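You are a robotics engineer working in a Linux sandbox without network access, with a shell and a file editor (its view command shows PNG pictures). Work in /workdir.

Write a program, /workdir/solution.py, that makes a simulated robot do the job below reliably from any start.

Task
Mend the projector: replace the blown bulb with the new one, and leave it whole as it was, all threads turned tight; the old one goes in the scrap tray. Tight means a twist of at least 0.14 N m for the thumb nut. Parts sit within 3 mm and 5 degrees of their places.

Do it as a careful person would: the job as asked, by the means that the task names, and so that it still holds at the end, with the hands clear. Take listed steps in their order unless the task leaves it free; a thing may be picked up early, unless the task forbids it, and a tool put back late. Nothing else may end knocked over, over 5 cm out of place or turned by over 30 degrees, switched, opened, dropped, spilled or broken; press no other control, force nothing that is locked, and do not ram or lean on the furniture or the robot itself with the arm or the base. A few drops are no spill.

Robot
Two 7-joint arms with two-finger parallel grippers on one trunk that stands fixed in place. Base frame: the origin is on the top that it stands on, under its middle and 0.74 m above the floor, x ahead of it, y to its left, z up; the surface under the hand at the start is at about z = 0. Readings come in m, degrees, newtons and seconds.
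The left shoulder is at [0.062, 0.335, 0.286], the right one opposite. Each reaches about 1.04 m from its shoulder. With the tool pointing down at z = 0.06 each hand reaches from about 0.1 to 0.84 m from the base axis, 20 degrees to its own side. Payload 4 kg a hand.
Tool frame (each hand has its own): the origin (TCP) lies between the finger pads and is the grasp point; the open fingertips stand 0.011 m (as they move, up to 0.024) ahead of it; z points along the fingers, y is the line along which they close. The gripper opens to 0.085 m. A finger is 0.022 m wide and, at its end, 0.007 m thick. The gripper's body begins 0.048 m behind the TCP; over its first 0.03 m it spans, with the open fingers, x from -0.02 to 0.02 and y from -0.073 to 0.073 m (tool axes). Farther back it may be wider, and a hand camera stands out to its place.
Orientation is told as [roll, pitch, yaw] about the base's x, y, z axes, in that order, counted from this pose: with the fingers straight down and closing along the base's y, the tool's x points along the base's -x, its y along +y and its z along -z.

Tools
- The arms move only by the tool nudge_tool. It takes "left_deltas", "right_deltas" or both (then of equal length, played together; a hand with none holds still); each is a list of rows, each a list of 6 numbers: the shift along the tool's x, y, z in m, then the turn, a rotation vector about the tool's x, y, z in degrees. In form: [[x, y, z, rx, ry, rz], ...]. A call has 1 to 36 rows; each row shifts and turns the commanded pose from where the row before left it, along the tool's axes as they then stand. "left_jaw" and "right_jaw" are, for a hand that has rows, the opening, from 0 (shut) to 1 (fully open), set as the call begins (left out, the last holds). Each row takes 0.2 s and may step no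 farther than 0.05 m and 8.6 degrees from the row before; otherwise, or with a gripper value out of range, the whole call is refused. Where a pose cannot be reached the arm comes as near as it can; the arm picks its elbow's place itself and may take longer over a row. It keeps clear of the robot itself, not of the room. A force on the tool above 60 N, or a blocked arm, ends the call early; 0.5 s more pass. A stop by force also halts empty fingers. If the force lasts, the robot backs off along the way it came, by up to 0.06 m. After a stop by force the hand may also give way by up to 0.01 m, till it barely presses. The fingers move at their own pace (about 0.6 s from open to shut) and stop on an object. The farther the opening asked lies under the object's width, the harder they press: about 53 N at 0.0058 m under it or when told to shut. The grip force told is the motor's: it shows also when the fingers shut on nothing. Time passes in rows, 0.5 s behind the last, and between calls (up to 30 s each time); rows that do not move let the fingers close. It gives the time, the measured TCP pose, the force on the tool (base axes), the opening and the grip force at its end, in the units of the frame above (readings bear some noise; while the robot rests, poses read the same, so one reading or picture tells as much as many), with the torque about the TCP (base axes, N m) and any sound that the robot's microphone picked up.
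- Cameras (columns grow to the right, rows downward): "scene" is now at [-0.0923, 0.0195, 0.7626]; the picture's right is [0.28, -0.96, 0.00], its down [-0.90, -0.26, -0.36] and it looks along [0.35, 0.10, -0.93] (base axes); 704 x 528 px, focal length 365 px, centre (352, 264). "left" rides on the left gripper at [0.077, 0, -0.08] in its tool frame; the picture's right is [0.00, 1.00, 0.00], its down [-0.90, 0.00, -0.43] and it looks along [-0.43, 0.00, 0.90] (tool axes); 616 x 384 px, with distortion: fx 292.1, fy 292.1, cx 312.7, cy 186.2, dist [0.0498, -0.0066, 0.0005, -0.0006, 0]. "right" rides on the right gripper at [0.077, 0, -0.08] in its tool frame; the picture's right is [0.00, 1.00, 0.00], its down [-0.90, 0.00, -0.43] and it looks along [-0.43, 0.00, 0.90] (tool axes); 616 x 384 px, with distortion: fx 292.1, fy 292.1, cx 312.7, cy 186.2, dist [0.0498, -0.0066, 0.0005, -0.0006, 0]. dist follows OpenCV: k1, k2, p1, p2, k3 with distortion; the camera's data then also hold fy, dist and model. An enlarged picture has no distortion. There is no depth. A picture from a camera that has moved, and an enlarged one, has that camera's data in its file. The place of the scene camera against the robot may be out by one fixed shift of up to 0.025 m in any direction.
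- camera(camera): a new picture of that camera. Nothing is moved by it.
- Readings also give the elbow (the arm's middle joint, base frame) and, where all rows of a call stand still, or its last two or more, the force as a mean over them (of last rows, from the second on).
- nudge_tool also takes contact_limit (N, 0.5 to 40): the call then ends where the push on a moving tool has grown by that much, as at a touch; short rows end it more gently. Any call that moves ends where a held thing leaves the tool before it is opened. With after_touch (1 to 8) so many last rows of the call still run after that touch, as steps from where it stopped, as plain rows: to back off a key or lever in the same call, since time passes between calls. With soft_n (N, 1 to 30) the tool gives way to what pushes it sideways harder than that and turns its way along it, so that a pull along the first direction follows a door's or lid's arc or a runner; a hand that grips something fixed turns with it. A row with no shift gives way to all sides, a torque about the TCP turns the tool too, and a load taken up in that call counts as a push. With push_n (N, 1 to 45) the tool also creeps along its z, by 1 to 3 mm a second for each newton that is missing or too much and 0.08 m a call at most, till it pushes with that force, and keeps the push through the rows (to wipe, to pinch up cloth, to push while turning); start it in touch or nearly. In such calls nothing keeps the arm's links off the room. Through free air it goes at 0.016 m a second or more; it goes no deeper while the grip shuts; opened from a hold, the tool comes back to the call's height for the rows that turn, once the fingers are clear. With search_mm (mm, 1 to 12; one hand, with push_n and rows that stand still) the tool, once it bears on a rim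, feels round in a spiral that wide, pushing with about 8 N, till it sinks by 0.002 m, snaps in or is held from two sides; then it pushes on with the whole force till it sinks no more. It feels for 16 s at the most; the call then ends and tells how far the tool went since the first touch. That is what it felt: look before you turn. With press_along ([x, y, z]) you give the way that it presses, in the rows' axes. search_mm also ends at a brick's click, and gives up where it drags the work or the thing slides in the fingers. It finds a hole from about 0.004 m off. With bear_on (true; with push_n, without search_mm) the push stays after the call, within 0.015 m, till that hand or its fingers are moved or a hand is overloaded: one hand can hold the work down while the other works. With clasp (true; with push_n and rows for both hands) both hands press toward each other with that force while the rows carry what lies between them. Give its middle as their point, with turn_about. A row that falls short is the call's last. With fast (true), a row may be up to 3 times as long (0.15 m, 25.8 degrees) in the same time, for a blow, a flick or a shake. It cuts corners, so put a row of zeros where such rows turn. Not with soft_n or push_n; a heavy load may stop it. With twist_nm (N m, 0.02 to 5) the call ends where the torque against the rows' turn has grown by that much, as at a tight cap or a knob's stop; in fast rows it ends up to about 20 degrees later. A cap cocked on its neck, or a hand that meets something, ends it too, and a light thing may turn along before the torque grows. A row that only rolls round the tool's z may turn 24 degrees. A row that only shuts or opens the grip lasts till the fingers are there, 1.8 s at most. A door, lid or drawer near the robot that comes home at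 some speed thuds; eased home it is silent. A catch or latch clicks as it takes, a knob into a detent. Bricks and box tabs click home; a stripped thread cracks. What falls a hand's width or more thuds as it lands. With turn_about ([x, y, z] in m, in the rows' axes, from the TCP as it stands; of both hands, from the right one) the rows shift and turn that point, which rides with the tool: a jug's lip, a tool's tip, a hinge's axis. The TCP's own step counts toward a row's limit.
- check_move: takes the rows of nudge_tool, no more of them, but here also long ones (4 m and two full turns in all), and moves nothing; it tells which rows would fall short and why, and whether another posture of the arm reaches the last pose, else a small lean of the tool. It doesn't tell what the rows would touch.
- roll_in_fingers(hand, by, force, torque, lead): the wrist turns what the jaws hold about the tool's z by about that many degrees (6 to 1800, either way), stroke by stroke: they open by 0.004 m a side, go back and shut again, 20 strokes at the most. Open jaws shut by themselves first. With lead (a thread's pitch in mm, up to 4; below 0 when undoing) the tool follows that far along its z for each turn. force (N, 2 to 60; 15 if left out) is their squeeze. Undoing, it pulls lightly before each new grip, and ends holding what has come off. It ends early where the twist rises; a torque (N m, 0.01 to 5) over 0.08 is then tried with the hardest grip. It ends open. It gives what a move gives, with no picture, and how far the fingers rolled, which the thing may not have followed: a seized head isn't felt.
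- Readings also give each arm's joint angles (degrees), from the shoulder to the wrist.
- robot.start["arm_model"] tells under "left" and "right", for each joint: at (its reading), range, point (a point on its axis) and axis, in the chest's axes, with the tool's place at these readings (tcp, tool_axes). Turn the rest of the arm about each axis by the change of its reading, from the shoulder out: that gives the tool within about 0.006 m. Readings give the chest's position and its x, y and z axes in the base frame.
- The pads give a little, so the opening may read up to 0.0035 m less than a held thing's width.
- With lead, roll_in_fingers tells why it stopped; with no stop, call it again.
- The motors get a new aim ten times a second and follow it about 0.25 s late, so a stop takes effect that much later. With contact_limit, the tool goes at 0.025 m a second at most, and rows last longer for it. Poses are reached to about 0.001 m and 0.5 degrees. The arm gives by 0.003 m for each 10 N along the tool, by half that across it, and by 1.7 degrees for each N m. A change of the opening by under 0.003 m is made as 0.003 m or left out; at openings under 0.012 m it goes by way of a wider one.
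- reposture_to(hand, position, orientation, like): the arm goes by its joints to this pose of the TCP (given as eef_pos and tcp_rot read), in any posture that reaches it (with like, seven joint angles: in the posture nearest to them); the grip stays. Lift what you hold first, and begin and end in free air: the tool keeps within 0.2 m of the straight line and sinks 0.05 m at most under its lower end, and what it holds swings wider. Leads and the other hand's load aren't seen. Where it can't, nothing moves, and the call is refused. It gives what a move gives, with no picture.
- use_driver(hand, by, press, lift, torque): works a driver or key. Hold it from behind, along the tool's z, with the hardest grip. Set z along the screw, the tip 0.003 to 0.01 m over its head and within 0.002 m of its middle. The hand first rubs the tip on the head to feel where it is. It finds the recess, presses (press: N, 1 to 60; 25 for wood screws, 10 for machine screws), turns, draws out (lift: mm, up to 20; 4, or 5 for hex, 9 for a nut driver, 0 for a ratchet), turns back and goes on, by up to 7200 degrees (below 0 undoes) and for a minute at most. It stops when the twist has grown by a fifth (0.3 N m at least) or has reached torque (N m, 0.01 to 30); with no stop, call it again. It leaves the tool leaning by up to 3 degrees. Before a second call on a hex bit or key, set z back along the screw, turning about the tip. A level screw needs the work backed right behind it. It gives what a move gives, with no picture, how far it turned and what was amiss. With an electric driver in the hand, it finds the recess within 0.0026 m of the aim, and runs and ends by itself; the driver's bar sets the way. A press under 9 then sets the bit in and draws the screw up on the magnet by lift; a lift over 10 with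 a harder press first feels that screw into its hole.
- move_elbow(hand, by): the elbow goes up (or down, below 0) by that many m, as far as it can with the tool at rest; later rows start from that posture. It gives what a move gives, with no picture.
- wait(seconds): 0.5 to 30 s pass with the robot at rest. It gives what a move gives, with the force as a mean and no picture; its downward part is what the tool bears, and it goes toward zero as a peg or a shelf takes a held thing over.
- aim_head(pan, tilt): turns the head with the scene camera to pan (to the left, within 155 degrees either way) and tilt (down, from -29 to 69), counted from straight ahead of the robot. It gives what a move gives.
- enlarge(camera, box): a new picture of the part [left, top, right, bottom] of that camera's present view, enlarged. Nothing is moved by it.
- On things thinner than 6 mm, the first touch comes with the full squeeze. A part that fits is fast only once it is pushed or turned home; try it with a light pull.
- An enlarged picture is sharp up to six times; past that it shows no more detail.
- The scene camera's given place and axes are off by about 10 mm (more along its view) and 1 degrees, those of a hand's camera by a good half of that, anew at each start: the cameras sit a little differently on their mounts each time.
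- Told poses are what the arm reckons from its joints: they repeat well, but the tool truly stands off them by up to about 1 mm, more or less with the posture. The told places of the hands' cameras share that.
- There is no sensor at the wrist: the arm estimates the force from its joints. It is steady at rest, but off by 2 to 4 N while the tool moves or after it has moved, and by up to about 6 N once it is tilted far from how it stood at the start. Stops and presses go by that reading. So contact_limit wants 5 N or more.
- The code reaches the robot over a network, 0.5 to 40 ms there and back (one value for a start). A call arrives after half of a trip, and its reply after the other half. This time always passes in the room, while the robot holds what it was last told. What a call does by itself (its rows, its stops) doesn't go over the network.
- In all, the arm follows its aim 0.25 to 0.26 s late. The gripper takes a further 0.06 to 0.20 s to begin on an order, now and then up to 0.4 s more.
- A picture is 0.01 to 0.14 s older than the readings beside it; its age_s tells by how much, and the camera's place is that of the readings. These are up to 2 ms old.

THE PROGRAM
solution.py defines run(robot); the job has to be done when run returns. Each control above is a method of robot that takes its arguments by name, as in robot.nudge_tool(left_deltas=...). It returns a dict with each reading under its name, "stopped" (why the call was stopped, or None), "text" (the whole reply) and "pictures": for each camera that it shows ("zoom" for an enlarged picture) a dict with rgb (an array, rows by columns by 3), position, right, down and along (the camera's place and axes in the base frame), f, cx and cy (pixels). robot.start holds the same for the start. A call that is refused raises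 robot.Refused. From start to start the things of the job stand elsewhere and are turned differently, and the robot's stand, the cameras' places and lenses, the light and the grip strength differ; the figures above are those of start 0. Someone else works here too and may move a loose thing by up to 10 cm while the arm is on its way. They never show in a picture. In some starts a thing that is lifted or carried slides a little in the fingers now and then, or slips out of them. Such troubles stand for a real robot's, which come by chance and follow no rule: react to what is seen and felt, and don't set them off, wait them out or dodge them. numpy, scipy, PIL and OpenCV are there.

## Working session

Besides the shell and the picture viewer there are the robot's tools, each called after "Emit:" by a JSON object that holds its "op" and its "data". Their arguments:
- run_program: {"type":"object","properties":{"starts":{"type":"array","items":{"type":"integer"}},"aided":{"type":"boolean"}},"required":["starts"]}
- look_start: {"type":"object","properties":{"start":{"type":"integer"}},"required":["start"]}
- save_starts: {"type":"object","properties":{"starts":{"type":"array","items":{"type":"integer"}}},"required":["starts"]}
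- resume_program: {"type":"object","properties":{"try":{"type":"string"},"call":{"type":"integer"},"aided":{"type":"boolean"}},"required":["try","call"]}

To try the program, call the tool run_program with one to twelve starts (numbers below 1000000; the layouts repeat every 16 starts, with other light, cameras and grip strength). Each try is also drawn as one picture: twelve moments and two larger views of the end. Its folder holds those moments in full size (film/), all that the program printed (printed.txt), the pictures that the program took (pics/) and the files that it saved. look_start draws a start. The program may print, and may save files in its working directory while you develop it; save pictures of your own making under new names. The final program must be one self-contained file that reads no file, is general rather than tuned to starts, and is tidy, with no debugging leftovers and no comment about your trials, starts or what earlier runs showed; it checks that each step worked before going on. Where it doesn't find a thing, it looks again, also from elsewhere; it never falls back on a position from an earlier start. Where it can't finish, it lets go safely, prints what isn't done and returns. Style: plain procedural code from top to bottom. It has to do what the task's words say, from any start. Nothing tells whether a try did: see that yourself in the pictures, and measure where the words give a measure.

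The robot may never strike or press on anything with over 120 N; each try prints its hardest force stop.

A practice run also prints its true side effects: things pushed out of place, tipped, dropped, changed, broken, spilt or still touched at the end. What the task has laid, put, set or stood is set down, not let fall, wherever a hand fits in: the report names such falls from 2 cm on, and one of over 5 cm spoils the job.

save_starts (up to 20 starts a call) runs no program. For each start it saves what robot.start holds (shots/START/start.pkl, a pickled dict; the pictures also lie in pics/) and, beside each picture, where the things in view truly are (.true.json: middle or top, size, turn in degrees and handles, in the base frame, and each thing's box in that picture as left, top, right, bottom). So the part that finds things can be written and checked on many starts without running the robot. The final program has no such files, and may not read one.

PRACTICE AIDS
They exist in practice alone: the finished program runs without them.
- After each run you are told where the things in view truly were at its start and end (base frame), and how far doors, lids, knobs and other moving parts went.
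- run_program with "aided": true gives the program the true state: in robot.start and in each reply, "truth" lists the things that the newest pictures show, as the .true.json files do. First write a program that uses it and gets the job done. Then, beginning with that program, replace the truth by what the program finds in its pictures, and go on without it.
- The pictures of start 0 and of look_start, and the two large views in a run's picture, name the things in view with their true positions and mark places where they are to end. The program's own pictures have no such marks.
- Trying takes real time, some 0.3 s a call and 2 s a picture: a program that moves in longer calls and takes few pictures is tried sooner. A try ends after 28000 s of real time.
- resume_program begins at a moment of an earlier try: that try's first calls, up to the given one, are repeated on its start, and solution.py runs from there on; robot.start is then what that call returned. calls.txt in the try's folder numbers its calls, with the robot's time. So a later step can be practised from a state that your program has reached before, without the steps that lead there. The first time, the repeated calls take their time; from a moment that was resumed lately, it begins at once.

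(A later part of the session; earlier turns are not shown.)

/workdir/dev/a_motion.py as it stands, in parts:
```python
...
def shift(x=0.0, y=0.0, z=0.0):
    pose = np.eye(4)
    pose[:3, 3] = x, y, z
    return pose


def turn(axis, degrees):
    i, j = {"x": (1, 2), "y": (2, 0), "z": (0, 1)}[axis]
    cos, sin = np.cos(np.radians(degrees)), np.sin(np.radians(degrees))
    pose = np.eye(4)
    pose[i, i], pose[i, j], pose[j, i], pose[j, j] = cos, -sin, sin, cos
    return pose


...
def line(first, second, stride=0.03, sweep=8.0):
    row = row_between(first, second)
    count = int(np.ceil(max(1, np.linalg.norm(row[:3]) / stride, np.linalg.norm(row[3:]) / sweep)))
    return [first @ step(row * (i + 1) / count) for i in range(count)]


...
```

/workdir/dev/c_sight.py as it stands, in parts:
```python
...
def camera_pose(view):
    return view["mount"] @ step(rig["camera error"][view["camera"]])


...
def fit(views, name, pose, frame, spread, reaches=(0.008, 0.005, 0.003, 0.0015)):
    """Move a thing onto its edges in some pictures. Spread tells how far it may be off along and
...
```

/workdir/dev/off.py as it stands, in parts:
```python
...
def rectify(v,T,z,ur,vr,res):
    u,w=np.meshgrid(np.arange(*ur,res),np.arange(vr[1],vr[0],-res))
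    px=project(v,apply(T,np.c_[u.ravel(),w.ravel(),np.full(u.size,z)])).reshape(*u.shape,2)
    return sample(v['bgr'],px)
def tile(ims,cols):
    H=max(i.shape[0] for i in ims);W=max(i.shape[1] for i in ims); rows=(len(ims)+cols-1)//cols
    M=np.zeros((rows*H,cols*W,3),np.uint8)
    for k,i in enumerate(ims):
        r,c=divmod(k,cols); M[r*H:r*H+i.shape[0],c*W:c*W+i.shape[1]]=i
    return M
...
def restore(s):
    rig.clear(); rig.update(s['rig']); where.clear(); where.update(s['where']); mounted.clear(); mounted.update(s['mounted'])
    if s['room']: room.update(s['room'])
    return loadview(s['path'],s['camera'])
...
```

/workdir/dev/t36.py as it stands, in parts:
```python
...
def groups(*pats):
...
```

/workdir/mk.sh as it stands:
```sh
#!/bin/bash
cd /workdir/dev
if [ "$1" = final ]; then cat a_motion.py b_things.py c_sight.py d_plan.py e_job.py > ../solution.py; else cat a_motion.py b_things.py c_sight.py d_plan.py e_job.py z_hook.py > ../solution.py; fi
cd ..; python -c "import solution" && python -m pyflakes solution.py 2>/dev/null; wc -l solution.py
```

```bash
cd /workdir && sed -n 346,700p dev/e_job.py
```

```text
    watch_load()
    return (measured(hand) @ load["hold"])[2, 3] - goal[2, 3]


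def let_go(pose):
    """Open the fingers and rise clear; the load is now at this pose."""
    load, rig["load"] = rig["load"], None
    where[load["name"]] = pose
    set_jaws(load["hand"], load["width"] + SLACK)
    move(load["hand"], raised(aim(load["hand"]), HOVER), stride=0.015)


def at_rest(name, pose):
    """The pose in which a thing comes to rest when it is let go at this one."""
    attitude = shift(*-pose[:3, 3]) @ pose
    if SHAPES[name]["round"] and abs(pose[2, 2]) < 0.95:
        attitude = turn("z", bearing(pose[:3, 2])) @ turn("y", 90)
    return shift(*pose[:2, 3], ground(name, pose[:3, 3])) @ grounded(name, attitude)


def set_on_table():
    name, hand = rig["load"]["name"], rig["load"]["hand"]
    goal = bring(to_table)
    if lower(goal) > 0.02:
        rig["bad spots"].append(goal[:2, 3])
        raise RuntimeError("something is in the way of the %s on the table" % name)
    let_go(at_rest(name, goal))
    sight(look(hand), name)


def clear_away(name):
    """See to it that a part is off the projector and rests on the table."""
    find(name)
    if name in mounted or within("projector", where[name][:3, 3], 0.118, 0.075, 0.0235):
        pick_up(name, to_table)
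        set_on_table()


def stand_up(name):
    """See to it that a part stands upright, where a hand that reaches the projector can take it from above."""
    for _ in range(5):
        find(name)
        around = {hand: surroundings(hand, name) for hand in serving_hands(name)}
        if upright(where[name]) and roomy_grips(around, name, grips(name, where[name])):
            return
        pick_up(name, to_table)
        set_on_table()
        lose(name)
    raise RuntimeError("the %s won't stand" % name)


# ----------------------------------------------------------------------------- the nuts

TIGHT = 0.3


def nut_grip(name, heading):
    return top_grip(name, raised(home(name), rig["rise"][name]), heading)


def turning_room(name):
    """The hand with the widest room to turn a nut, and the two headings at the ends of that room."""
    gear, options = gripper_balls(NUT["width"] + 0.009), []
    for hand in SIDE:
        around = surroundings(hand, name)
        headings = outward(hand, home(name)[:3, 3]) + np.arange(-150, 151, 10)
        costs = np.array([effort(around, nut_grip(name, heading), gear) for heading in headings])
        for first, count in itertools.product(range(len(headings)), (21, 17, 13, 9, 5)):
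            arc = costs[first:first + count]
            if len(arc) == count:
                options.append((arc.max() + 40 / count + 0.3 * (hand != rig["hand"]), hand,
                                headings[first], headings[first + count - 1]))
    cost, hand, low, high = min(options)
    if cost == np.inf:
        raise RuntimeError("no hand has room to turn the " + name)
    return hand, low, high


def reach_nut(name, sign):
    """Bring the open fingers round a nut, wound back for a stroke; returns the hand and the stroke."""
    hand, low, high = turning_room(name)
    reach(name, lambda: (hand, NUT["width"], nut_grip(name, (low + high) / 2)))
    spin(hand, -sign * (high - low) / 2, width=NUT["width"] + 0.009)
    return hand, sign * (high - low)


def wind_back(hand, name, stroke):
    spin(hand, -stroke, width=NUT["width"] + 0.009)
    true_up(hand, nut_grip(name, bearing(aim(hand)[:3, 0])))


def comes_off(hand):
    """Pull lightly at what the fingers grip, to feel whether it follows."""
    start, before = aim(hand), measured(hand)[2, 3]
    move(hand, raised(start, 0.003))
    follows = measured(hand)[2, 3] - before > 0.002
    move(hand, start)
    return follows


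def take_nut_off(name):
    if name not in mounted:
        return clear_away(name)
    hand, stroke = reach_nut(name, -1)
    turned_by = rig["rise"][name] / PITCH * 360
    while turned_by < 4000:
        grasp(hand, name, NUT["width"], squeeze=NUT["width"])
        rise = min(rig["rise"][name] - stroke / 360 * PITCH, THREAD)
        spin(hand, stroke, advance=rig["rise"][name] - rise)
        rig["rise"][name], turned_by = rise, turned_by - stroke
        if turned_by > 2100 and comes_off(hand):
            where[name] = raised(home(name), THREAD)
            lift(hand, name, NUT["width"])
            set_on_table()
            return
        wind_back(hand, name, stroke)
    raise RuntimeError("the %s doesn't come off" % name)


def pull_tight(hand, name):
    """Turn a nut on by a short stroke. Returns whether it withstood the twist that makes it tight."""
    start = aim(hand)
    reply = command("roll_in_fingers", hand=hand, by=40, force=25, torque=TIGHT, lead=1000 * PITCH)
    rig["aim"][hand] = measured(hand)
    set_jaws(hand, NUT["width"] + 0.009)
    true_up(hand, start)
    return "torque asked" in (reply["stopped"] or "")


def seated(hand, name):
    """Feel with the fingertips whether the top of a nut is as low as it should be."""
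    top = home(name)[2, 3] + NUT["half"][2] + fingertip(0.013)
    move(hand, raised(aim(hand), top + 0.012 - aim(hand)[2, 3]), stride=0.015)
    set_jaws(hand, 0.013)
    feel_down(hand, top - 0.005, 6, 0.002)
    above = measured(hand)[2, 3] - top
    move(hand, raised(aim(hand), HOVER), stride=0.015)
    return abs(above) < 0.003


def tighten(name):
    """Run a nut down with a soft grip, then pull it tight. Returns whether it sits tight on the hood."""
    hand, stroke = reach_nut(name, 1)
    turned_by = (THREAD - rig["rise"][name]) / PITCH * 360
    while turned_by < 4000:
        grasp(hand, name, NUT["width"], squeeze=0.004)
        rise = max(rig["rise"][name] - stroke / 360 * PITCH, 0)
        move(hand, raised(aim(hand), -0.001))
        spin(hand, stroke, advance=rig["rise"][name] - rise)
        rig["rise"][name], turned_by = rise, turned_by + stroke
        wind_back(hand, name, stroke)
        if turned_by > 2400 and pull_tight(hand, name) and pull_tight(hand, name):
            return seated(hand, name)
    move(hand, raised(aim(hand), HOVER), stride=0.015)
    return False


def screw_on(name):
    put_on(name)
    if not tighten(name):
        take_nut_off(name)
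        raise RuntimeError("the %s didn't run down its thread" % name)


# ----------------------------------------------------------------------------- the hood and the bulbs


def in_tray(name):
    return name in where and within("tray", where[name][:3, 3], 0.058, 0.043) and where[name][2, 3] < 0.028


def pull_out(hand, name):
    """Pull at a bulb, a little harder each time, till its socket lets go."""
    start, unloaded = aim(hand), reading(hand, "wrist_force")[2]
    hold = hold_in(measured(hand), name, BULB["width"])
    for height in np.arange(0.004, 0.033, 0.004):
        move(hand, raised(start, height), stride=0.002)
        if heard("pop") or (height > 0.01 and unloaded - reading(hand, "wrist_force")[2] < 7):
            mounted.discard(name)
            where[name] = measured(hand) @ hold
            return
    move(hand, start, stride=0.002)
    raise RuntimeError("the %s sticks in its socket" % name)


def scrap(name):
    """See to it that the old bulb, from its socket or from wherever it lies, comes to lie in the tray."""
    for _ in range(4):
        find("tray")
        view = look_down_on(where["tray"][:3, 3])
        if view:
            sight(view, "tray")
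        if name not in mounted:
            lose(name)
        find(name)
        if in_tray(name):
            return
        hand, width = reach(name, lambda: plan(name, to_tray))
        grasp(hand, name, width, squeeze=width)
        if distance(where[name], home(name)) < 0.01:
            pull_out(hand, name)
        lift(hand, name, width)
        goal = bring(to_tray)
        moved = sight(look(hand), "tray") @ goal
        if lower(moved if distance(moved, goal) < 0.012 else bring(to_tray)) > 0.02:
            raise RuntimeError("the %s met something above the tray" % name)
        let_go(at_rest(name, moved))
    raise RuntimeError("the %s doesn't stay in the tray" % name)


def feel_for_hole(goal, radius):
    """Feel about with the load for the way in. Returns the goal, shifted to where the load sank."""
    hand = rig["load"]["hand"]
    down, before = aim(hand)[:3, :3].T @ [0, 0, -1], measured(hand)[2, 3]
    command("nudge_tool", **{hand + "_deltas": [[0.0] * 6]}, push_n=8, search_mm=radius,
            press_along=down.round(3).tolist())
    rig["aim"][hand] = measured(hand)
    if before - measured(hand)[2, 3] < 0.002:
        move(hand, raised(aim(hand), 0.003))
        return goal
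    return shift(*(measured(hand) @ rig["load"]["hold"] - goal)[:2, 3]) @ goal


def press_home(hand):
    """Press the bulb down till it snaps in; if that isn't heard, try it with a light pull."""
    set_jaws(hand, 0)
    for _ in range(14):
        move(hand, raised(aim(hand), -0.002))
        snapped = heard("snap")
        if snapped or reading(hand, "wrist_force")[2] > 49:
            break
    move(hand, raised(aim(hand), measured(hand)[2, 3] - aim(hand)[2, 3]))
    if not snapped and comes_off(hand):
        raise RuntimeError("the bulb hasn't snapped in")


def put_on(name):
    """Put a part in its place on the projector."""
    if name in mounted:
        return
    stand_up(name)
    measure_projector()
    pick_up(name, to_projector)
    goal = bring(to_projector)
    if SHAPES[name] is NUT:
        goal, rig["rise"][name] = raised(goal, THREAD), THREAD
    allowed, above = 0.0095 if name == "new bulb" else 0.0035, lower(goal)
    for radius in (4, 4, 6):
        if above > allowed:
            goal = feel_for_hole(goal, radius)
            above = lower(goal)
    if name in NUTS and above < -0.003:
        rig["load"]["hold"] = rig["load"]["hold"] @ turn("y", 180)
        raise RuntimeError("the %s finds no thread, so it must be upside down" % name)
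    if not -0.005 < above < allowed:
        raise RuntimeError("the %s stands %.0f mm off its place" % (name, 1000 * above))
    if name == "new bulb":
        press_home(rig["load"]["hand"])
    let_go(home(name))
    mounted.add(name)


# ----------------------------------------------------------------------------- the job


def recover():
    """After a trouble: rise clear, and set down what the hand still holds."""
    hand, load = rig["hand"], rig["load"]
    if hand is None:
        return
    command("wait", seconds=1.0)
    rig["aim"][hand] = measured(hand)
    opening = float(reading(hand, "gripper_width"))
    if load and opening < load["width"] - 0.0045:
        rig["last seen"][load["name"]] = measured(hand) @ load["hold"]
        rig["load"] = load = None
    if not load and reading(hand, "grasp_force") > 5:
        set_jaws(hand, opening + SLACK)
    around, gear = surroundings(hand), gripper_balls(opening)
    for height in np.arange(0, 0.13, 0.02):
        joints = posture(hand, raised(aim(hand), height + 0.02))
        if joints is None or gaps(around, joints, gear).min() > 0.08:
            break
    move(hand, raised(aim(hand), height), stride=0.01, contact_limit=20)
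    if load:
        set_on_table()


def let_go_here():
    """Lower a load that can't be taken anywhere onto what is under it."""
    if rig["load"]:
        hand = rig["load"]["hand"]
        feel_down(hand, 0.0, 8, 0.005)
        let_go(measured(hand) @ rig["load"]["hold"])


def attempt(action, *arguments):
    """Carry out a step, beginning it anew after each trouble. Returns whether it got done."""
    for count in range(12):
        try:
            if count:
                recover()
            action(*arguments)
            return True
        except (RuntimeError, rig["robot"].Refused) as trouble:
            print("Trouble:", trouble)
    return False


STEPS = [
    ("find the projector", survey),
    ("set the left camera", calibrate, "left"),
    ("set the right camera", calibrate, "right"),
    ("find the things", survey),
    ("stand the new bulb up", stand_up, "new bulb"),
    ("take the front nut off", take_nut_off, "front nut"),
    ("take the rear nut off", take_nut_off, "rear nut"),
    ("take the hood off", clear_away, "hood"),
    ("lay the old bulb in the tray", scrap, "old bulb"),
    ("push the new bulb in", put_on, "new bulb"),
    ("put the hood on", put_on, "hood"),
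    ("screw the front nut tight", screw_on, "front nut"),
    ("screw the rear nut tight", screw_on, "rear nut"),
    ("see that the old bulb is still in the tray", scrap, "old bulb"),
    ("take the hands away", retire)]


def run(robot):
    rig.update({"robot": robot, "now": robot.start, "hand": None, "load": None, "cast": {}, "false leads": {},
                "last seen": {}, "projector by": {}, "bad spots": [], "rise": {"front nut": 0.0, "rear nut": 0.0},
                "failed postures": {hand: [] for hand in SIDE},
                "camera error": {camera: np.zeros(6) for camera in ("left", "right", "scene")}})
    rig["aim"] = {hand: measured(hand) for hand in SIDE}
    mounted.clear()
    mounted.update(("front nut", "rear nut", "hood", "old bulb"))
    for index, (_, action, *arguments) in enumerate(STEPS):
        if not attempt(action, *arguments):
            if not attempt(recover):
                attempt(let_go_here)
            attempt(retire)
            print("Not done:", "; ".join(what for what, *_ in STEPS[index:-1]))
            return
    print("The projector is mended.")
```

```bash
cd /workdir && cat dev/z_hook.py dev/z_drop.py dev/off.py dev/t36.py dev/t39.py; cat /tmp/e.py; cat dev/t35.py
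```

```text
# ---- development logging
import sys, time, traceback
LOG = open('log.txt', 'w', buffering=1)
def log(*a): print(*a, file=LOG)
np.set_printoptions(precision=4, suppress=True, linewidth=200)
PIC = [0]; TRUTH = {}
NAMES = {'hood': 'lamp hood', 'new bulb': 'new bulb', 'old bulb': 'blown', 'front nut': 'thumb nut', 'rear nut': 'thumb nut', 'tray': 'scrap tray', 'holder': 'bulb holder'}
def true_of(name, near):
    c = [t for t in TRUTH.get('now', []) if NAMES.get(name, '?') in t['name'] and 'centre' in t and not t['name'].startswith('goal')]
    return min(c, key=lambda t: np.linalg.norm(np.array(t['centre']) - near), default=None)
def compare(tag, name, pose):
    t = true_of(name, pose[:3, 3])
    if t: log('      TRUE', tag, name, 'true-mine mm', ((np.array(t['centre']) - pose[:3, 3]) * 1e3).round(1), 'yaw', t.get('yaw'), 'tilt', t.get('tilt'), 'mine yaw %.0f tilt %.0f' % (bearing(pose[:3, 0]) if upright(pose) else bearing(-pose[:3, 2]), np.degrees(np.arccos(np.clip(pose[2, 2], -1, 1)))))
import pickle
SNAPF = open('snaps.pkl', 'wb')
def SNAP(n, cam, st, r):
    pickle.dump({'n': n, 'camera': cam, 'stack': st, 'where': dict(where), 'mounted': set(mounted), 'truth': r.get('truth'), 'rig': {k: ({a: b for a, b in v.items() if a not in ('pictures', 'text', 'truth')} if k == 'now' else v) for k, v in rig.items() if k != 'robot'}, 'room': dict(room) if 'free' in room and room['free'] is not TRUTH.get('room') and not TRUTH.update(room=room['free']) else None}, SNAPF); SNAPF.flush()
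def command(name, **a):
    st = [f.name for f in traceback.extract_stack()[:-1]]
    st = st[len(st) - st[::-1].index('attempt'):] if 'attempt' in st else st[-2:]
    st = '>'.join(n for n in st if n not in ('play', 'move', '<genexpr>', 'reposture', 'wrapped'))
    try: r = getattr(rig['robot'], name)(**a)
    except rig['robot'].Refused as e:
        log('REFUSED', st, name, a if name != 'nudge_tool' else '', e); raise
    if 'clock' in r: rig['now'] = r
    if name in ('camera', 'enlarge'):
        PIC[0] += 1; TRUTH['now'] = r.get('truth') or []
        log('   pic %d %s %s %s' % (PIC[0], name, a['camera'], st))
        SNAP(PIC[0], a['camera'], st, r)
        if rig['load']: compare('load', rig['load']['name'], measured(rig['load']['hand']) @ rig['load']['hold'])
        return r
    h = a.get('hand') or next((h for h in SIDE if h + '_deltas' in a), rig['hand'] or 'left')
    extra = [l for l in r['text'].split('\n') if not l.startswith(('left_', 'right_', 'clock', 'chest', 'head', 'left joints', 'right joints', 'stopped', 'truth'))]
    log('%6.1f %s %s %s %s F%s M%.2f w%.1f g%.0f q%s %s %s' % (r['clock'], st, h[0], (reading(h, 'eef_pos') * 1e3).round(1).tolist(), reading(h, 'tcp_rot').tolist(), reading(h, 'wrist_force').round().astype(int).tolist(), reading(h, 'moment')[2], 1e3 * reading(h, 'gripper_width'), reading(h, 'grasp_force'), reading(h, 'joint angles').round().astype(int).tolist(), ('STOP ' + r['stopped'][:110]) if r['stopped'] else '', ' ; '.join(extra)[:220]))
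    return r
def hook(fname, after):
    f = globals()[fname]
    def wrapped(*a, **k):
        r = f(*a, **k); after(r, *a, **k); return r
    globals()[fname] = wrapped
def _sight(r, view, name):
    log('      sight', name, 'moved', (row_between(np.linalg.inv(r) @ where[name], where[name]) * [1e3, 1e3, 1e3, 1, 1, 1]).round(1), 'like %.2f' % likeness(view, name, where[name])); compare('sight', name, where[name])
hook('sight', _sight)
def _seek(r, view, name):
    log('      seek', name, view['camera'], None if r is None else r[:3, 3].round(3))
    if r is not None: compare('seek', name, r)
hook('seek', _seek)
def _sp(r, view):
    p = where['projector']; q = fit([view], 'projector', p, p, (0.005, 0.005, 0, 0, 0, 2))
    log('      projector fit', (row_between(p, q)[[0, 1, 5]] * [1e3, 1e3, 1]).round(1), 'like %.2f' % likeness(view, 'projector', q))
hook('sight_projector', _sp)
hook('fit_projector', lambda r, v, *a, **k: log('      CAL', v[0]['camera'], len(v), (rig['camera error'][v[0]['camera']] * [1e3, 1e3, 1e3, 1, 1, 1]).round(2), r[:2, 3].round(4), round(bearing(r[:3, 0]), 2)))
hook('lower', lambda r, *a: log('      LOWER', rig['load']['name'], round(r * 1e3, 1)))
hook('watch_load', lambda r: compare('watched', rig['load']['name'], measured(rig['load']['hand']) @ rig['load']['hold']) if rig['load']['name'] == 'hood' else None)
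_seated = seated
def seated(hand, name):
    look(hand); a = true_of(name, home(name)[:3, 3])
    if a and PROBE:
        start = aim(hand); set_jaws(hand, 0); spin(hand, 40, per_row=8); set_jaws(hand, 0.031); look(hand); b = true_of(name, home(name)[:3, 3]); rig['aim'][hand] = measured(hand); move(hand, start)
        log('      PROBE nut turned further by', (a['yaw'] - b['yaw'] + 180) % 360 - 180, 'z', a['centre'][2])
    return _seated(hand, name)
PROBE = False
hook('turning_room', lambda r, *a: log('      ARC', r))
_attempt = attempt
def attempt(action, *a):
    log('=== STEP', action.__name__, *a)
    def wrapped(*b):
        try: return action(*b)
        except (RuntimeError, rig['robot'].Refused) as e:
            log('!!! TROUBLE', e); raise
    try: return _attempt(wrapped, *a)
    except Exception:
        log(traceback.format_exc()); print(traceback.format_exc()[-250:]); raise SystemExit(0)


DICE = np.random.default_rng()
def att(p): return 'z%+.2f x%+.2f y%+.2f yaw %.0f' % (p[2, 2], p[2, 0], p[2, 1], bearing(p[:3, 0]) if abs(p[2, 0]) < .7 else bearing(p[:3, 2]))
_ex = examine
def examine(name):
    try: _ex(name)
    finally:
        if name in where: log('      EXAMINED', name, att(where[name])); compare('examined', name, where[name])
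def drop(name):
    stand_up(name)
    hand, width = reach(name, lambda: plan(name, to_table))
    grasp(hand, name, width); lift(hand, name, width)
    around = surroundings(hand, name); gear = np.r_[gripper_balls(width + SLACK), placed(rig['load']['hold'], cover(SHAPES[name]['blocks'], 0.025))]
    for _ in range(200):
        if name == 'hood':
            p = aim(hand)[:3, 3] + np.r_[DICE.uniform(-.03, .03, 2), DICE.uniform(-0.04, 0.03)]
            pose = shift(*p) @ turn('z', DICE.uniform(0, 360)) @ turn('y', DICE.uniform(20, 70)) @ turn('z', DICE.uniform(0, 360)) @ FINGERS_DOWN
        else:
            a = DICE.uniform(0.3, 1); p = home(name)[:3, 3] * a + (1 - a) * aim(hand)[:3, 3] * [1, 1, 0] + [0, 0, DICE.uniform(.03, .08)]
            pose = tool_pose(p, DICE.uniform(0, 360), DICE.uniform(-25, 25))
        if effort(around, pose, gear, 0) < 3: break
    travel(hand, pose)
    log('DROP', name, pose[:3, 3].round(3))
    rig['last seen'][name] = measured(hand) @ rig['load']['hold']; log('      HELD', att(rig['last seen'][name])); rig['load'] = None; set_jaws(hand, width + SLACK)
    recover()
def drop_once(name):
    try: drop(name)
    except (RuntimeError, rig['robot'].Refused) as e:
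        log('!!! TROUBLE in drop', e); attempt(recover)
def drops(name, n): return [('drop', drop_once, name), ('stand', clear_away, name), ('stand', stand_up, name)] * n
STEPS[11:11] = drops('front nut', 2) + drops('rear nut', 1)
STEPS[8:8] = drops('hood', 2)
import json,glob,os,re,pickle,sys,time
def loadpic(path):
    path=path.replace('.png','').replace('.json','')
    j=json.load(open(path+'.json')); j['rgb']=cv2.imread(path+'.png')[...,::-1].copy(); return j
def loadview(path,cam=None):
    p=loadpic(path); cam=cam or re.search(r'_(left|right|scene|zoom)',os.path.basename(path)).group(1)
    v=make_view(cam,p); v['bgr']=p['rgb'][...,::-1].copy(); v['path']=path; return v
def reset():
    rig['camera error']={c:np.zeros(6) for c in('left','right','scene')}; rig['false leads']={}; rig['cast']={}; where.clear(); mounted.clear(); mounted.update(('hood','front nut','rear nut','old bulb'))
reset()
TRUE={}
for s in range(16):
    T={}
    for f in glob.glob(f'/workdir/shots/{s}/pics/*.true.json'):
        for t in json.load(open(f))['things']: T[t['name']]=t
    TRUE[s]=T
TRAYS={0:(.249,.281,-81),1:(.161,-.178,95),2:(.064,-.166,99),3:(.276,.303,-79),4:(.211,.302,-66),5:(.214,-.192,82),6:(.307,.287,-82),7:(.272,-.321,96),8:(.23,-.156,116),9:(.272,-.173,87),10:(.125,-.179,117),11:(.085,-.185,96),12:(.202,.254,-93),13:(.198,-.143,103),14:(.228,-.203,64),15:(.26,.287,-101)}
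RUNS=sorted(glob.glob('/workdir/runs/01[23]_start*'),key=lambda r:int(r.split('start')[-1])%16)
def startno(r): return int(r.split('start')[-1])
def pics(r): return sorted(p for p in glob.glob(r+'/pics/*.png') if '/000_' not in p)
def true_projector(s):
    t=TRUE[s%16]['lamp hood']; return shift(t['centre'][0],t['centre'][1],0)@turn('z',t['yaw']+180)
def true_world(s):
    b=TRUE[s%16]['new bulb']; t=TRAYS[s%16]; P=true_projector(s)
    return {'projector':P,'new bulb':shift(*b['centre'][:2],.0125)@turn('z',b['yaw']+180)@turn('y',90),'tray':shift(t[0],t[1],.014)@turn('z',t[2]),'holder':P@shift(-.21,.01,.009)}
def rectify(v,T,z,ur,vr,res):
    u,w=np.meshgrid(np.arange(*ur,res),np.arange(vr[1],vr[0],-res))
    px=project(v,apply(T,np.c_[u.ravel(),w.ravel(),np.full(u.size,z)])).reshape(*u.shape,2)
    return sample(v['bgr'],px)
def tile(ims,cols):
    H=max(i.shape[0] for i in ims);W=max(i.shape[1] for i in ims); rows=(len(ims)+cols-1)//cols
    M=np.zeros((rows*H,cols*W,3),np.uint8)
    for k,i in enumerate(ims):
        r,c=divmod(k,cols); M[r*H:r*H+i.shape[0],c*W:c*W+i.shape[1]]=i
    return M
def overlay(v,name,pose,im=None,k=1):
    if im is None: im=cv2.resize(v['bgr'],None,fx=k,fy=k)
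    for pts,_ in pieces(name,'parts')+pieces(name,'details'):
        for u in project(v,outline(v,apply(pose,pts))[0]): cv2.circle(im,tuple(int(round((a+.5)*k-.5)) for a in u),0 if k==1 else 1,(255,0,255),-1)
    return im
def yawof(P): return bearing(P[:3,0]) if upright(P) else bearing(P[:3,2])
np.set_printoptions(precision=4,suppress=True,linewidth=160)
NAMES = {'hood': 'lamp hood', 'new bulb': 'new bulb', 'old bulb': 'blown', 'front nut': 'thumb nut', 'rear nut': 'thumb nut', 'tray': 'scrap tray', 'holder': 'bulb holder'}
def snaps(run):
    r='/workdir/runs/'+run; F=sorted(pics(r),key=lambda p:int(p.split('/')[-1].split('_')[0])); out=[]
    with open(r+'/snaps.pkl','rb') as f:
        while 1:
            try: s=pickle.load(f)
            except EOFError: break
            s['path']=F[s['n']-1] if s['n']<=len(F) else None; s['run']=run; out.append(s)
    rm=next((s['room'] for s in out if s['room']),None)
    if rm is None and not run.startswith('018'):
        rm=next((x[0]['room'] for r2 in allruns('018') if startno(r2)%16==startno(run)%16 for x in [snaps(r2)]),None)
    for s in out: rm=s['room']=s['room'] or rm
    return [s for s in out if s['path']]
def restore(s):
    rig.clear(); rig.update(s['rig']); where.clear(); where.update(s['where']); mounted.clear(); mounted.update(s['mounted'])
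    if s['room']: room.update(s['room'])
    return loadview(s['path'],s['camera'])
def true_of(s,name,near):
    c=[t for t in s['truth'] or [] if NAMES.get(name,'?') in t['name'] and 'centre' in t and not t['name'].startswith('goal')]
    return min(c,key=lambda t:np.linalg.norm(np.array(t['centre'])-near),default=None)
def allruns(*pats): return [os.path.basename(r) for p in pats for r in sorted(glob.glob('/workdir/runs/%s*'%p))]
for f in ('a_motion','b_things','c_sight','d_plan','e_job','off'): exec(open('/workdir/dev/'+f+'.py').read())
def groups(*pats):
    for run in allruns(*pats):
        S=snaps(run); cur=[]
        for s in S+[None]:
            if s and s['stack'].endswith('examine>look'): cur.append([s,None])
            elif s and s['stack'].endswith('examine>look_closer'): cur[-1][1]=s
            elif cur:
                z=[b for a,b in cur if b]; w=z[0]['where']
                v=restore(z[0]); c=np.array(v['size'])/2
                name=list(w)[-1]; t=next((t for a,b in cur for t in [true_of(a,name,w[name][:3,3])] if t),None)
                if t and np.linalg.norm(w[name][:3,3]-t['centre'])>0.03: t=None
                yield run,name,z,t; cur=[]
if __name__=='__main__':
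    ims=[]; k=0
    for run,name,z,t in groups('021'):
        if (name=='hood')!=(sys.argv[1]=='hood') or not t: continue
        k+=1
        if not eval(sys.argv[2]): continue
        for s in (z+z)[:4]:
            v=restore(s); u=project(v,np.array(t['centre']))[0].astype(int); h=int((0.08 if name=='hood' else 0.024)*v['focal']/np.linalg.norm(camera_pose(v)[:3,3]-t['centre']))
            im=cv2.resize(cv2.copyMakeBorder(v['bgr'],600,600,600,600,0)[u[1]+600-h:u[1]+600+h,u[0]+600-h:u[0]+600+h],(170,170))
            cv2.putText(im,'%s %d t%d'%(run[9:],s['n'],t['tilt']),(3,14),0,.45,(0,255,0),1); ims.append(im)
    print(k); cv2.imwrite('/workdir/pics/a.png',tile(ims[:48],8))
exec(open('/workdir/dev/t36.py').read().split("if __name__")[0])
def bore(view,pose):
    eye=(np.linalg.inv(pose)@camera_pose(view))[:3,3]
    if abs(eye[2])<0.35*np.linalg.norm(eye): return 0.0
    z=0.0075*np.sign(eye[2]); a,b=(sample(view['light'],project(view,apply(pose,turned((r,z))))[None])[0] for r in (0.0027,0.0047))
    return np.clip(b-a,-0.2,0.4).mean()-0.1
out=[]
for run,name,z,t in groups('021'):
    if name=='hood' or not t or int(run[9:])%2!=int(sys.argv[1]): continue
    V=[restore(s) for s in z]; P=where[name][:3,3]; R=[]
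    for rest in resting_poses(name):
        p=fit_resting(V,name,shift(*P[:2],ground(name,P))@rest); row=[]
        for v in V:
            fr=camera_pose(v).copy(); fr[:3,3]=p[:3,3]
            q=fit([v],name,p,fr,(.002,.002,0,0,0,0),(.002,.001))
            row.append((likeness(v,name,q),len(find_edges(v,name,q,0.0005)),bore(v,q),distance(p,q)))
        R.append((np.degrees(np.arccos(p[2,2])),bearing(p[:3,2]),np.array(row)))
    out.append((run,z[0]['n'],t,R))
pickle.dump(out,open('/tmp/t39_%s.pkl'%sys.argv[1],'wb'))
import pickle,numpy as np
D=pickle.load(open('/tmp/t39_0.pkl','rb'))+pickle.load(open('/tmp/t39_1.pkl','rb'))
for nm,f in [('L',lambda r:r[:,0].mean()),('LE',lambda r:r[:,0].mean()*r[:,1].sum()/400),('L+B',lambda r:(r[:,0]*(1+.5*r[:,2])).mean()),('L+B1',lambda r:(r[:,0]*(1+r[:,2])).mean()),('L2B',lambda r:(r[:,0]**2*(1+r[:,2])).mean()),('L2BE',lambda r:(r[:,0]**2*(1+r[:,2])*r[:,1]/100).mean())]:
    M=[]
    for run,n,t,R in D:
        good=max(f(r) for a,b,r in R if abs(a-t['tilt'])<5); bad=max(f(r) for a,b,r in R if abs(a-t['tilt'])>5); M.append((round(float(good/bad),2),run[9:],n,int(t['tilt'])))
    M.sort(); print(nm,'median',M[len(M)//2][0],M[:7])
for f in ('a_motion','b_things','c_sight','d_plan','e_job','off'): exec(open('/workdir/dev/'+f+'.py').read())
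def att(p): return 'z%+.2f x%+.2f y%+.2f yaw %.0f' % (p[2, 2], p[2, 0], p[2, 1], bearing(p[:3, 0]) if abs(p[2, 0]) < .7 else bearing(p[:3, 2]))
for run,name in [('020_start%d'%n,'front nut') for n in (90,80,81,87)]+[('019_start72','hood')]:
    S=snaps(run); s=S[-1] if name!='hood' else [s for s in S if s['stack'].startswith('put_on>pick_up>reach') and 'hood' not in s['mounted'] and 'new bulb' in s['mounted']][0]
    v=restore(s); where.pop(name,None); t=time.time(); m=matches(v,name); where[name]=m[0][1]
    travel=lambda *a: None; look=lambda h: v; look_closer=lambda *a: v
    examine(name); T=true_of(s,name,where[name][:3,3]); print(run,'%.2f'%m[0][0],att(m[0][1]),'->',att(where[name]),'true',T['tilt'],T['yaw'],'%.0fs'%(time.time()-t))
    if name!='hood':
        try: print('   ',[np.round(x,3) if i!=2 else np.degrees(np.arccos(-x[2,2])).round() for i,x in enumerate(plan(name,to_table)) if i],'%.0fs'%(time.time()-t))
        except NoWay as e: print(e)
```

```bash
cd /workdir && ./mk.sh final >/dev/null; cat > dev/t40.py <<'E'
exec(open('/workdir/dev/t36.py').read().split("if __name__")[0])
k=0
for run,name,z,t in groups('021'):
    if name!='hood': continue
    V=[restore(s) for s in z]
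    print(k,run,[s['n'] for s in z], None if not t else {a:t[a] for a in t if a not in('name','box','size')}); k+=1
E
python dev/t40.py | cut -c1-230
```

```text
0 021_start80 [53, 55, 57] {'centre': [0.426, 0.228, 0.027], 'yaw': 39.0, 'tilt': 90, 'foot_top_z': [0.0, 0.054]}
1 021_start80 [60, 62, 64] {'centre': [0.426, 0.228, 0.027], 'yaw': 39.0, 'tilt': 90, 'foot_top_z': [0.0, 0.054]}
2 021_start80 [70, 72, 74] {'centre': [0.426, 0.228, 0.027], 'yaw': 39.0, 'tilt': 90, 'foot_top_z': [0.0, 0.054]}
3 021_start80 [77, 79, 81] {'centre': [0.426, 0.228, 0.027], 'yaw': 39.0, 'tilt': 90, 'foot_top_z': [0.0, 0.054]}
4 021_start80 [87, 89, 91] {'centre': [0.426, 0.228, 0.027], 'yaw': 39.0, 'tilt': 90, 'foot_top_z': [0.0, 0.054]}
5 021_start80 [97, 99, 101] None
6 021_start81 [54, 56, 58, 60] {'centre': [0.18, 0.499, 0.035], 'yaw': 87.0, 'tilt': 180, 'foot_top_z': [0.0, 0.07]}
7 021_start81 [65, 67, 69] {'centre': [0.081, 0.437, 0.027], 'yaw': 7.0, 'tilt': 90, 'foot_top_z': [0.0, 0.054]}
8 021_start81 [77, 79, 81, 83] {'centre': [0.298, 0.46, 0.052], 'yaw': -120.0, 'tilt': 90, 'foot_top_z': [0.0, 0.104]}
9 021_start81 [91, 93, 95, 97] {'centre': [0.299, 0.44, 0.035], 'yaw': -100.0, 'tilt': 0, 'foot_top_z': [0.0, 0.07]}
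10 021_start83 [55, 57, 59] None
11 021_start83 [62, 64, 66] None
12 021_start83 [71, 73, 75] None
13 021_start85 [55, 57, 59] {'centre': [0.034, -0.175, 0.052], 'yaw': 151.0, 'tilt': 90, 'foot_top_z': [0.0, 0.104]}
14 021_start85 [67, 69, 71, 73] {'centre': [0.06, -0.17, 0.035], 'yaw': 180.0, 'tilt': 0, 'foot_top_z': [0.0, 0.07]}
15 021_start85 [78] {'centre': [-0.065, -0.26, 0.027], 'yaw': -4.0, 'tilt': 90, 'foot_top_z': [0.0, 0.054]}
16 021_start85 [81] {'centre': [-0.065, -0.26, 0.027], 'yaw': -4.0, 'tilt': 90, 'foot_top_z': [0.0, 0.054]}
17 021_start85 [84] {'centre': [-0.065, -0.26, 0.027], 'yaw': -4.0, 'tilt': 90, 'foot_top_z': [0.0, 0.054]}
18 021_start85 [87] {'centre': [-0.065, -0.26, 0.027], 'yaw': -4.0, 'tilt': 90, 'foot_top_z': [0.0, 0.054]}
19 021_start85 [90, 92] {'centre': [-0.065, -0.26, 0.027], 'yaw': -4.0, 'tilt': 90, 'foot_top_z': [0.0, 0.054]}
20 021_start85 [95] {'centre': [-0.065, -0.26, 0.027], 'yaw': -4.0, 'tilt': 90, 'foot_top_z': [0.0, 0.054]}
21 021_start85 [98, 100] {'centre': [-0.065, -0.26, 0.027], 'yaw': -4.0, 'tilt': 90, 'foot_top_z': [0.0, 0.054]}
22 021_start85 [103] {'centre': [-0.065, -0.26, 0.027], 'yaw': -4.0, 'tilt': 90, 'foot_top_z': [0.0, 0.054]}
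23 021_start85 [106, 108] {'centre': [-0.065, -0.26, 0.027], 'yaw': -4.0, 'tilt': 90, 'foot_top_z': [0.0, 0.054]}
24 021_start85 [111] {'centre': [-0.065, -0.26, 0.027], 'yaw': -4.0, 'tilt': 90, 'foot_top_z': [0.0, 0.054]}
25 021_start85 [114, 116] {'centre': [-0.065, -0.26, 0.027], 'yaw': -4.0, 'tilt': 90, 'foot_top_z': [0.0, 0.054]}
26 021_start85 [119] {'centre': [-0.065, -0.26, 0.027], 'yaw': -4.0, 'tilt': 90, 'foot_top_z': [0.0, 0.054]}
27 021_start86 [63] {'centre': [0.557, 0.042, 0.029], 'yaw': 6.0, 'tilt': 90, 'foot_top_z': [0.0, 0.058]}
28 021_start86 [66] {'centre': [0.557, 0.042, 0.029], 'yaw': 6.0, 'tilt': 90, 'foot_top_z': [0.0, 0.058]}
29 021_start86 [69] {'centre': [0.557, 0.042, 0.029], 'yaw': 6.0, 'tilt': 90, 'foot_top_z': [0.0, 0.058]}
30 021_start86 [72] {'centre': [0.557, 0.042, 0.029], 'yaw': 6.0, 'tilt': 90, 'foot_top_z': [0.0, 0.058]}
31 021_start86 [78] {'centre': [0.557, 0.042, 0.029], 'yaw': 6.0, 'tilt': 90, 'foot_top_z': [0.0, 0.058]}
32 021_start86 [84] {'centre': [0.557, 0.042, 0.029], 'yaw': 6.0, 'tilt': 90, 'foot_top_z': [0.0, 0.058]}
33 021_start86 [90] {'centre': [0.557, 0.042, 0.029], 'yaw': 6.0, 'tilt': 90, 'foot_top_z': [0.0, 0.058]}
34 021_start86 [96] {'centre': [0.557, 0.042, 0.029], 'yaw': 6.0, 'tilt': 90, 'foot_top_z': [0.0, 0.058]}
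35 021_start86 [102] {'centre': [0.557, 0.042, 0.029], 'yaw': 6.0, 'tilt': 90, 'foot_top_z': [0.0, 0.058]}
36 021_start86 [108] {'centre': [0.557, 0.042, 0.029], 'yaw': 6.0, 'tilt': 90, 'foot_top_z': [0.0, 0.058]}
37 021_start86 [118] {'centre': [0.557, 0.042, 0.029], 'yaw': 6.0, 'tilt': 90, 'foot_top_z': [0.0, 0.058]}
38 021_start86 [127] {'centre': [0.557, 0.042, 0.029], 'yaw': 6.0, 'tilt': 90, 'foot_top_z': [0.0, 0.058]}
39 021_start87 [52, 54, 56] {'centre': [0.082, 0.232, 0.027], 'yaw': -174.0, 'tilt': 90, 'foot_top_z': [0.0, 0.054]}
40 021_start87 [64, 66, 68, 70] {'centre': [0.331, 0.31, 0.052], 'yaw': 140.0, 'tilt': 90, 'foot_top_z': [0.0, 0.104]}
41 021_start87 [78, 80, 82, 84] {'centre': [0.33, 0.4, 0.035], 'yaw': 120.0, 'tilt': 0, 'foot_top_z': [0.0, 0.07]}
42 021_start87 [89, 91, 93, 95] {'centre': [0.285, 0.479, 0.027], 'yaw': 47.0, 'tilt': 90, 'foot_top_z': [0.0, 0.054]}
43 021_start87 [103, 105, 107, 109] {'centre': [0.33, 0.28, 0.052], 'yaw': -40.0, 'tilt': 90, 'foot_top_z': [0.0, 0.104]}
44 021_start87 [117, 119, 121, 123] {'centre': [0.33, 0.4, 0.035], 'yaw': -120.0, 'tilt': 0, 'foot_top_z': [0.0, 0.07]}
45 021_start88 [55, 57, 59] {'centre': [0.372, -0.26, 0.027], 'yaw': -82.0, 'tilt': 90, 'foot_top_z': [0.0, 0.054]}
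46 021_start88 [63, 65, 67, 69] {'centre': [0.369, -0.258, 0.027], 'yaw': -80.0, 'tilt': 90, 'foot_top_z': [0.0, 0.054]}
47 021_start88 [73, 75, 77, 79] {'centre': [0.379, -0.254, 0.027], 'yaw': -85.0, 'tilt': 90, 'foot_top_z': [0.0, 0.054]}
48 021_start88 [87, 89, 91, 93] {'centre': [0.33, 0.461, 0.052], 'yaw': 60.0, 'tilt': 90, 'foot_top_z': [0.0, 0.104]}
49 021_start88 [101, 103, 105, 107] {'centre': [0.331, -0.32, 0.035], 'yaw': -100.0, 'tilt': 0, 'foot_top_z': [0.0, 0.07]}
50 021_start88 [112, 114] {'centre': [0.362, -0.426, 0.035], 'yaw': -53.0, 'tilt': 0, 'foot_top_z': [0.0, 0.07]}
51 021_start88 [122, 124, 126, 128] {'centre': [0.33, -0.32, 0.035], 'yaw': -40.0, 'tilt': 0, 'foot_top_z': [0.0, 0.07]}
52 021_start90 [58, 60, 62, 64] {'centre': [0.315, -0.126, 0.052], 'yaw': -17.0, 'tilt': 90, 'foot_top_z': [0.0, 0.104]}
53 021_start90 [72, 74, 76, 78] {'centre': [0.3, 0.55, 0.035], 'yaw': 140.0, 'tilt': 0, 'foot_top_z': [0.0, 0.07]}
54 021_start90 [83, 85, 87, 89] {'centre': [0.23, 0.419, 0.037], 'yaw': -75.0, 'tilt': 90, 'foot_top_z': [0.0, 0.074]}
55 021_start90 [97, 99, 101, 103] {'centre': [0.271, 0.52, 0.052], 'yaw': 0.0, 'tilt': 90, 'foot_top_z': [0.0, 0.104]}
56 021_start90 [111, 113, 115, 117] {'centre': [0.339, 0.571, 0.035], 'yaw': -40.0, 'tilt': 0, 'foot_top_z': [0.0, 0.07]}
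```

```bash
cd /workdir && cat > dev/t41.py <<'E'
exec(open('/workdir/dev/t36.py').read().split("if __name__")[0])
G=[g for g in groups('021') if g[1]=='hood']
ims=[]
for k in (41,44,49):
    run,name,z,t=G[k]; V=[restore(s) for s in z]
    P=shift(*t['centre'])@turn('z',t['yaw']+180)
    P=fit(V,'hood',P,P,(0.003,0.003,0.003,2,2,2),(0.003,0.0015))
    for sgn in (1,-1):
        F=P@turn('z',0 if sgn<0 else 180)@turn('x',90)   # x along length, y up, z outward
        v=max(V,key=lambda v:(lambda e:e[2]/np.linalg.norm(e))((np.linalg.inv(F)@camera_pose(v))[:3,3]))
        im=rectify(v,F,0.0274,(-0.06,0.06),(-0.04,0.04),0.00025)
        im=cv2.convertScaleAbs(im,alpha=1.5)
        for x in range(-50,51,10): cv2.line(im,(240+4*x,0),(240+4*x,6),(0,0,255),1)
        for y in range(-30,31,10): cv2.line(im,(0,160+4*y),(6,160+4*y),(0,0,255),1)
        ims.append(im)
cv2.imwrite('pics/a.png',tile(ims,2))
E
python dev/t41.py
```

```text
(no output)
```

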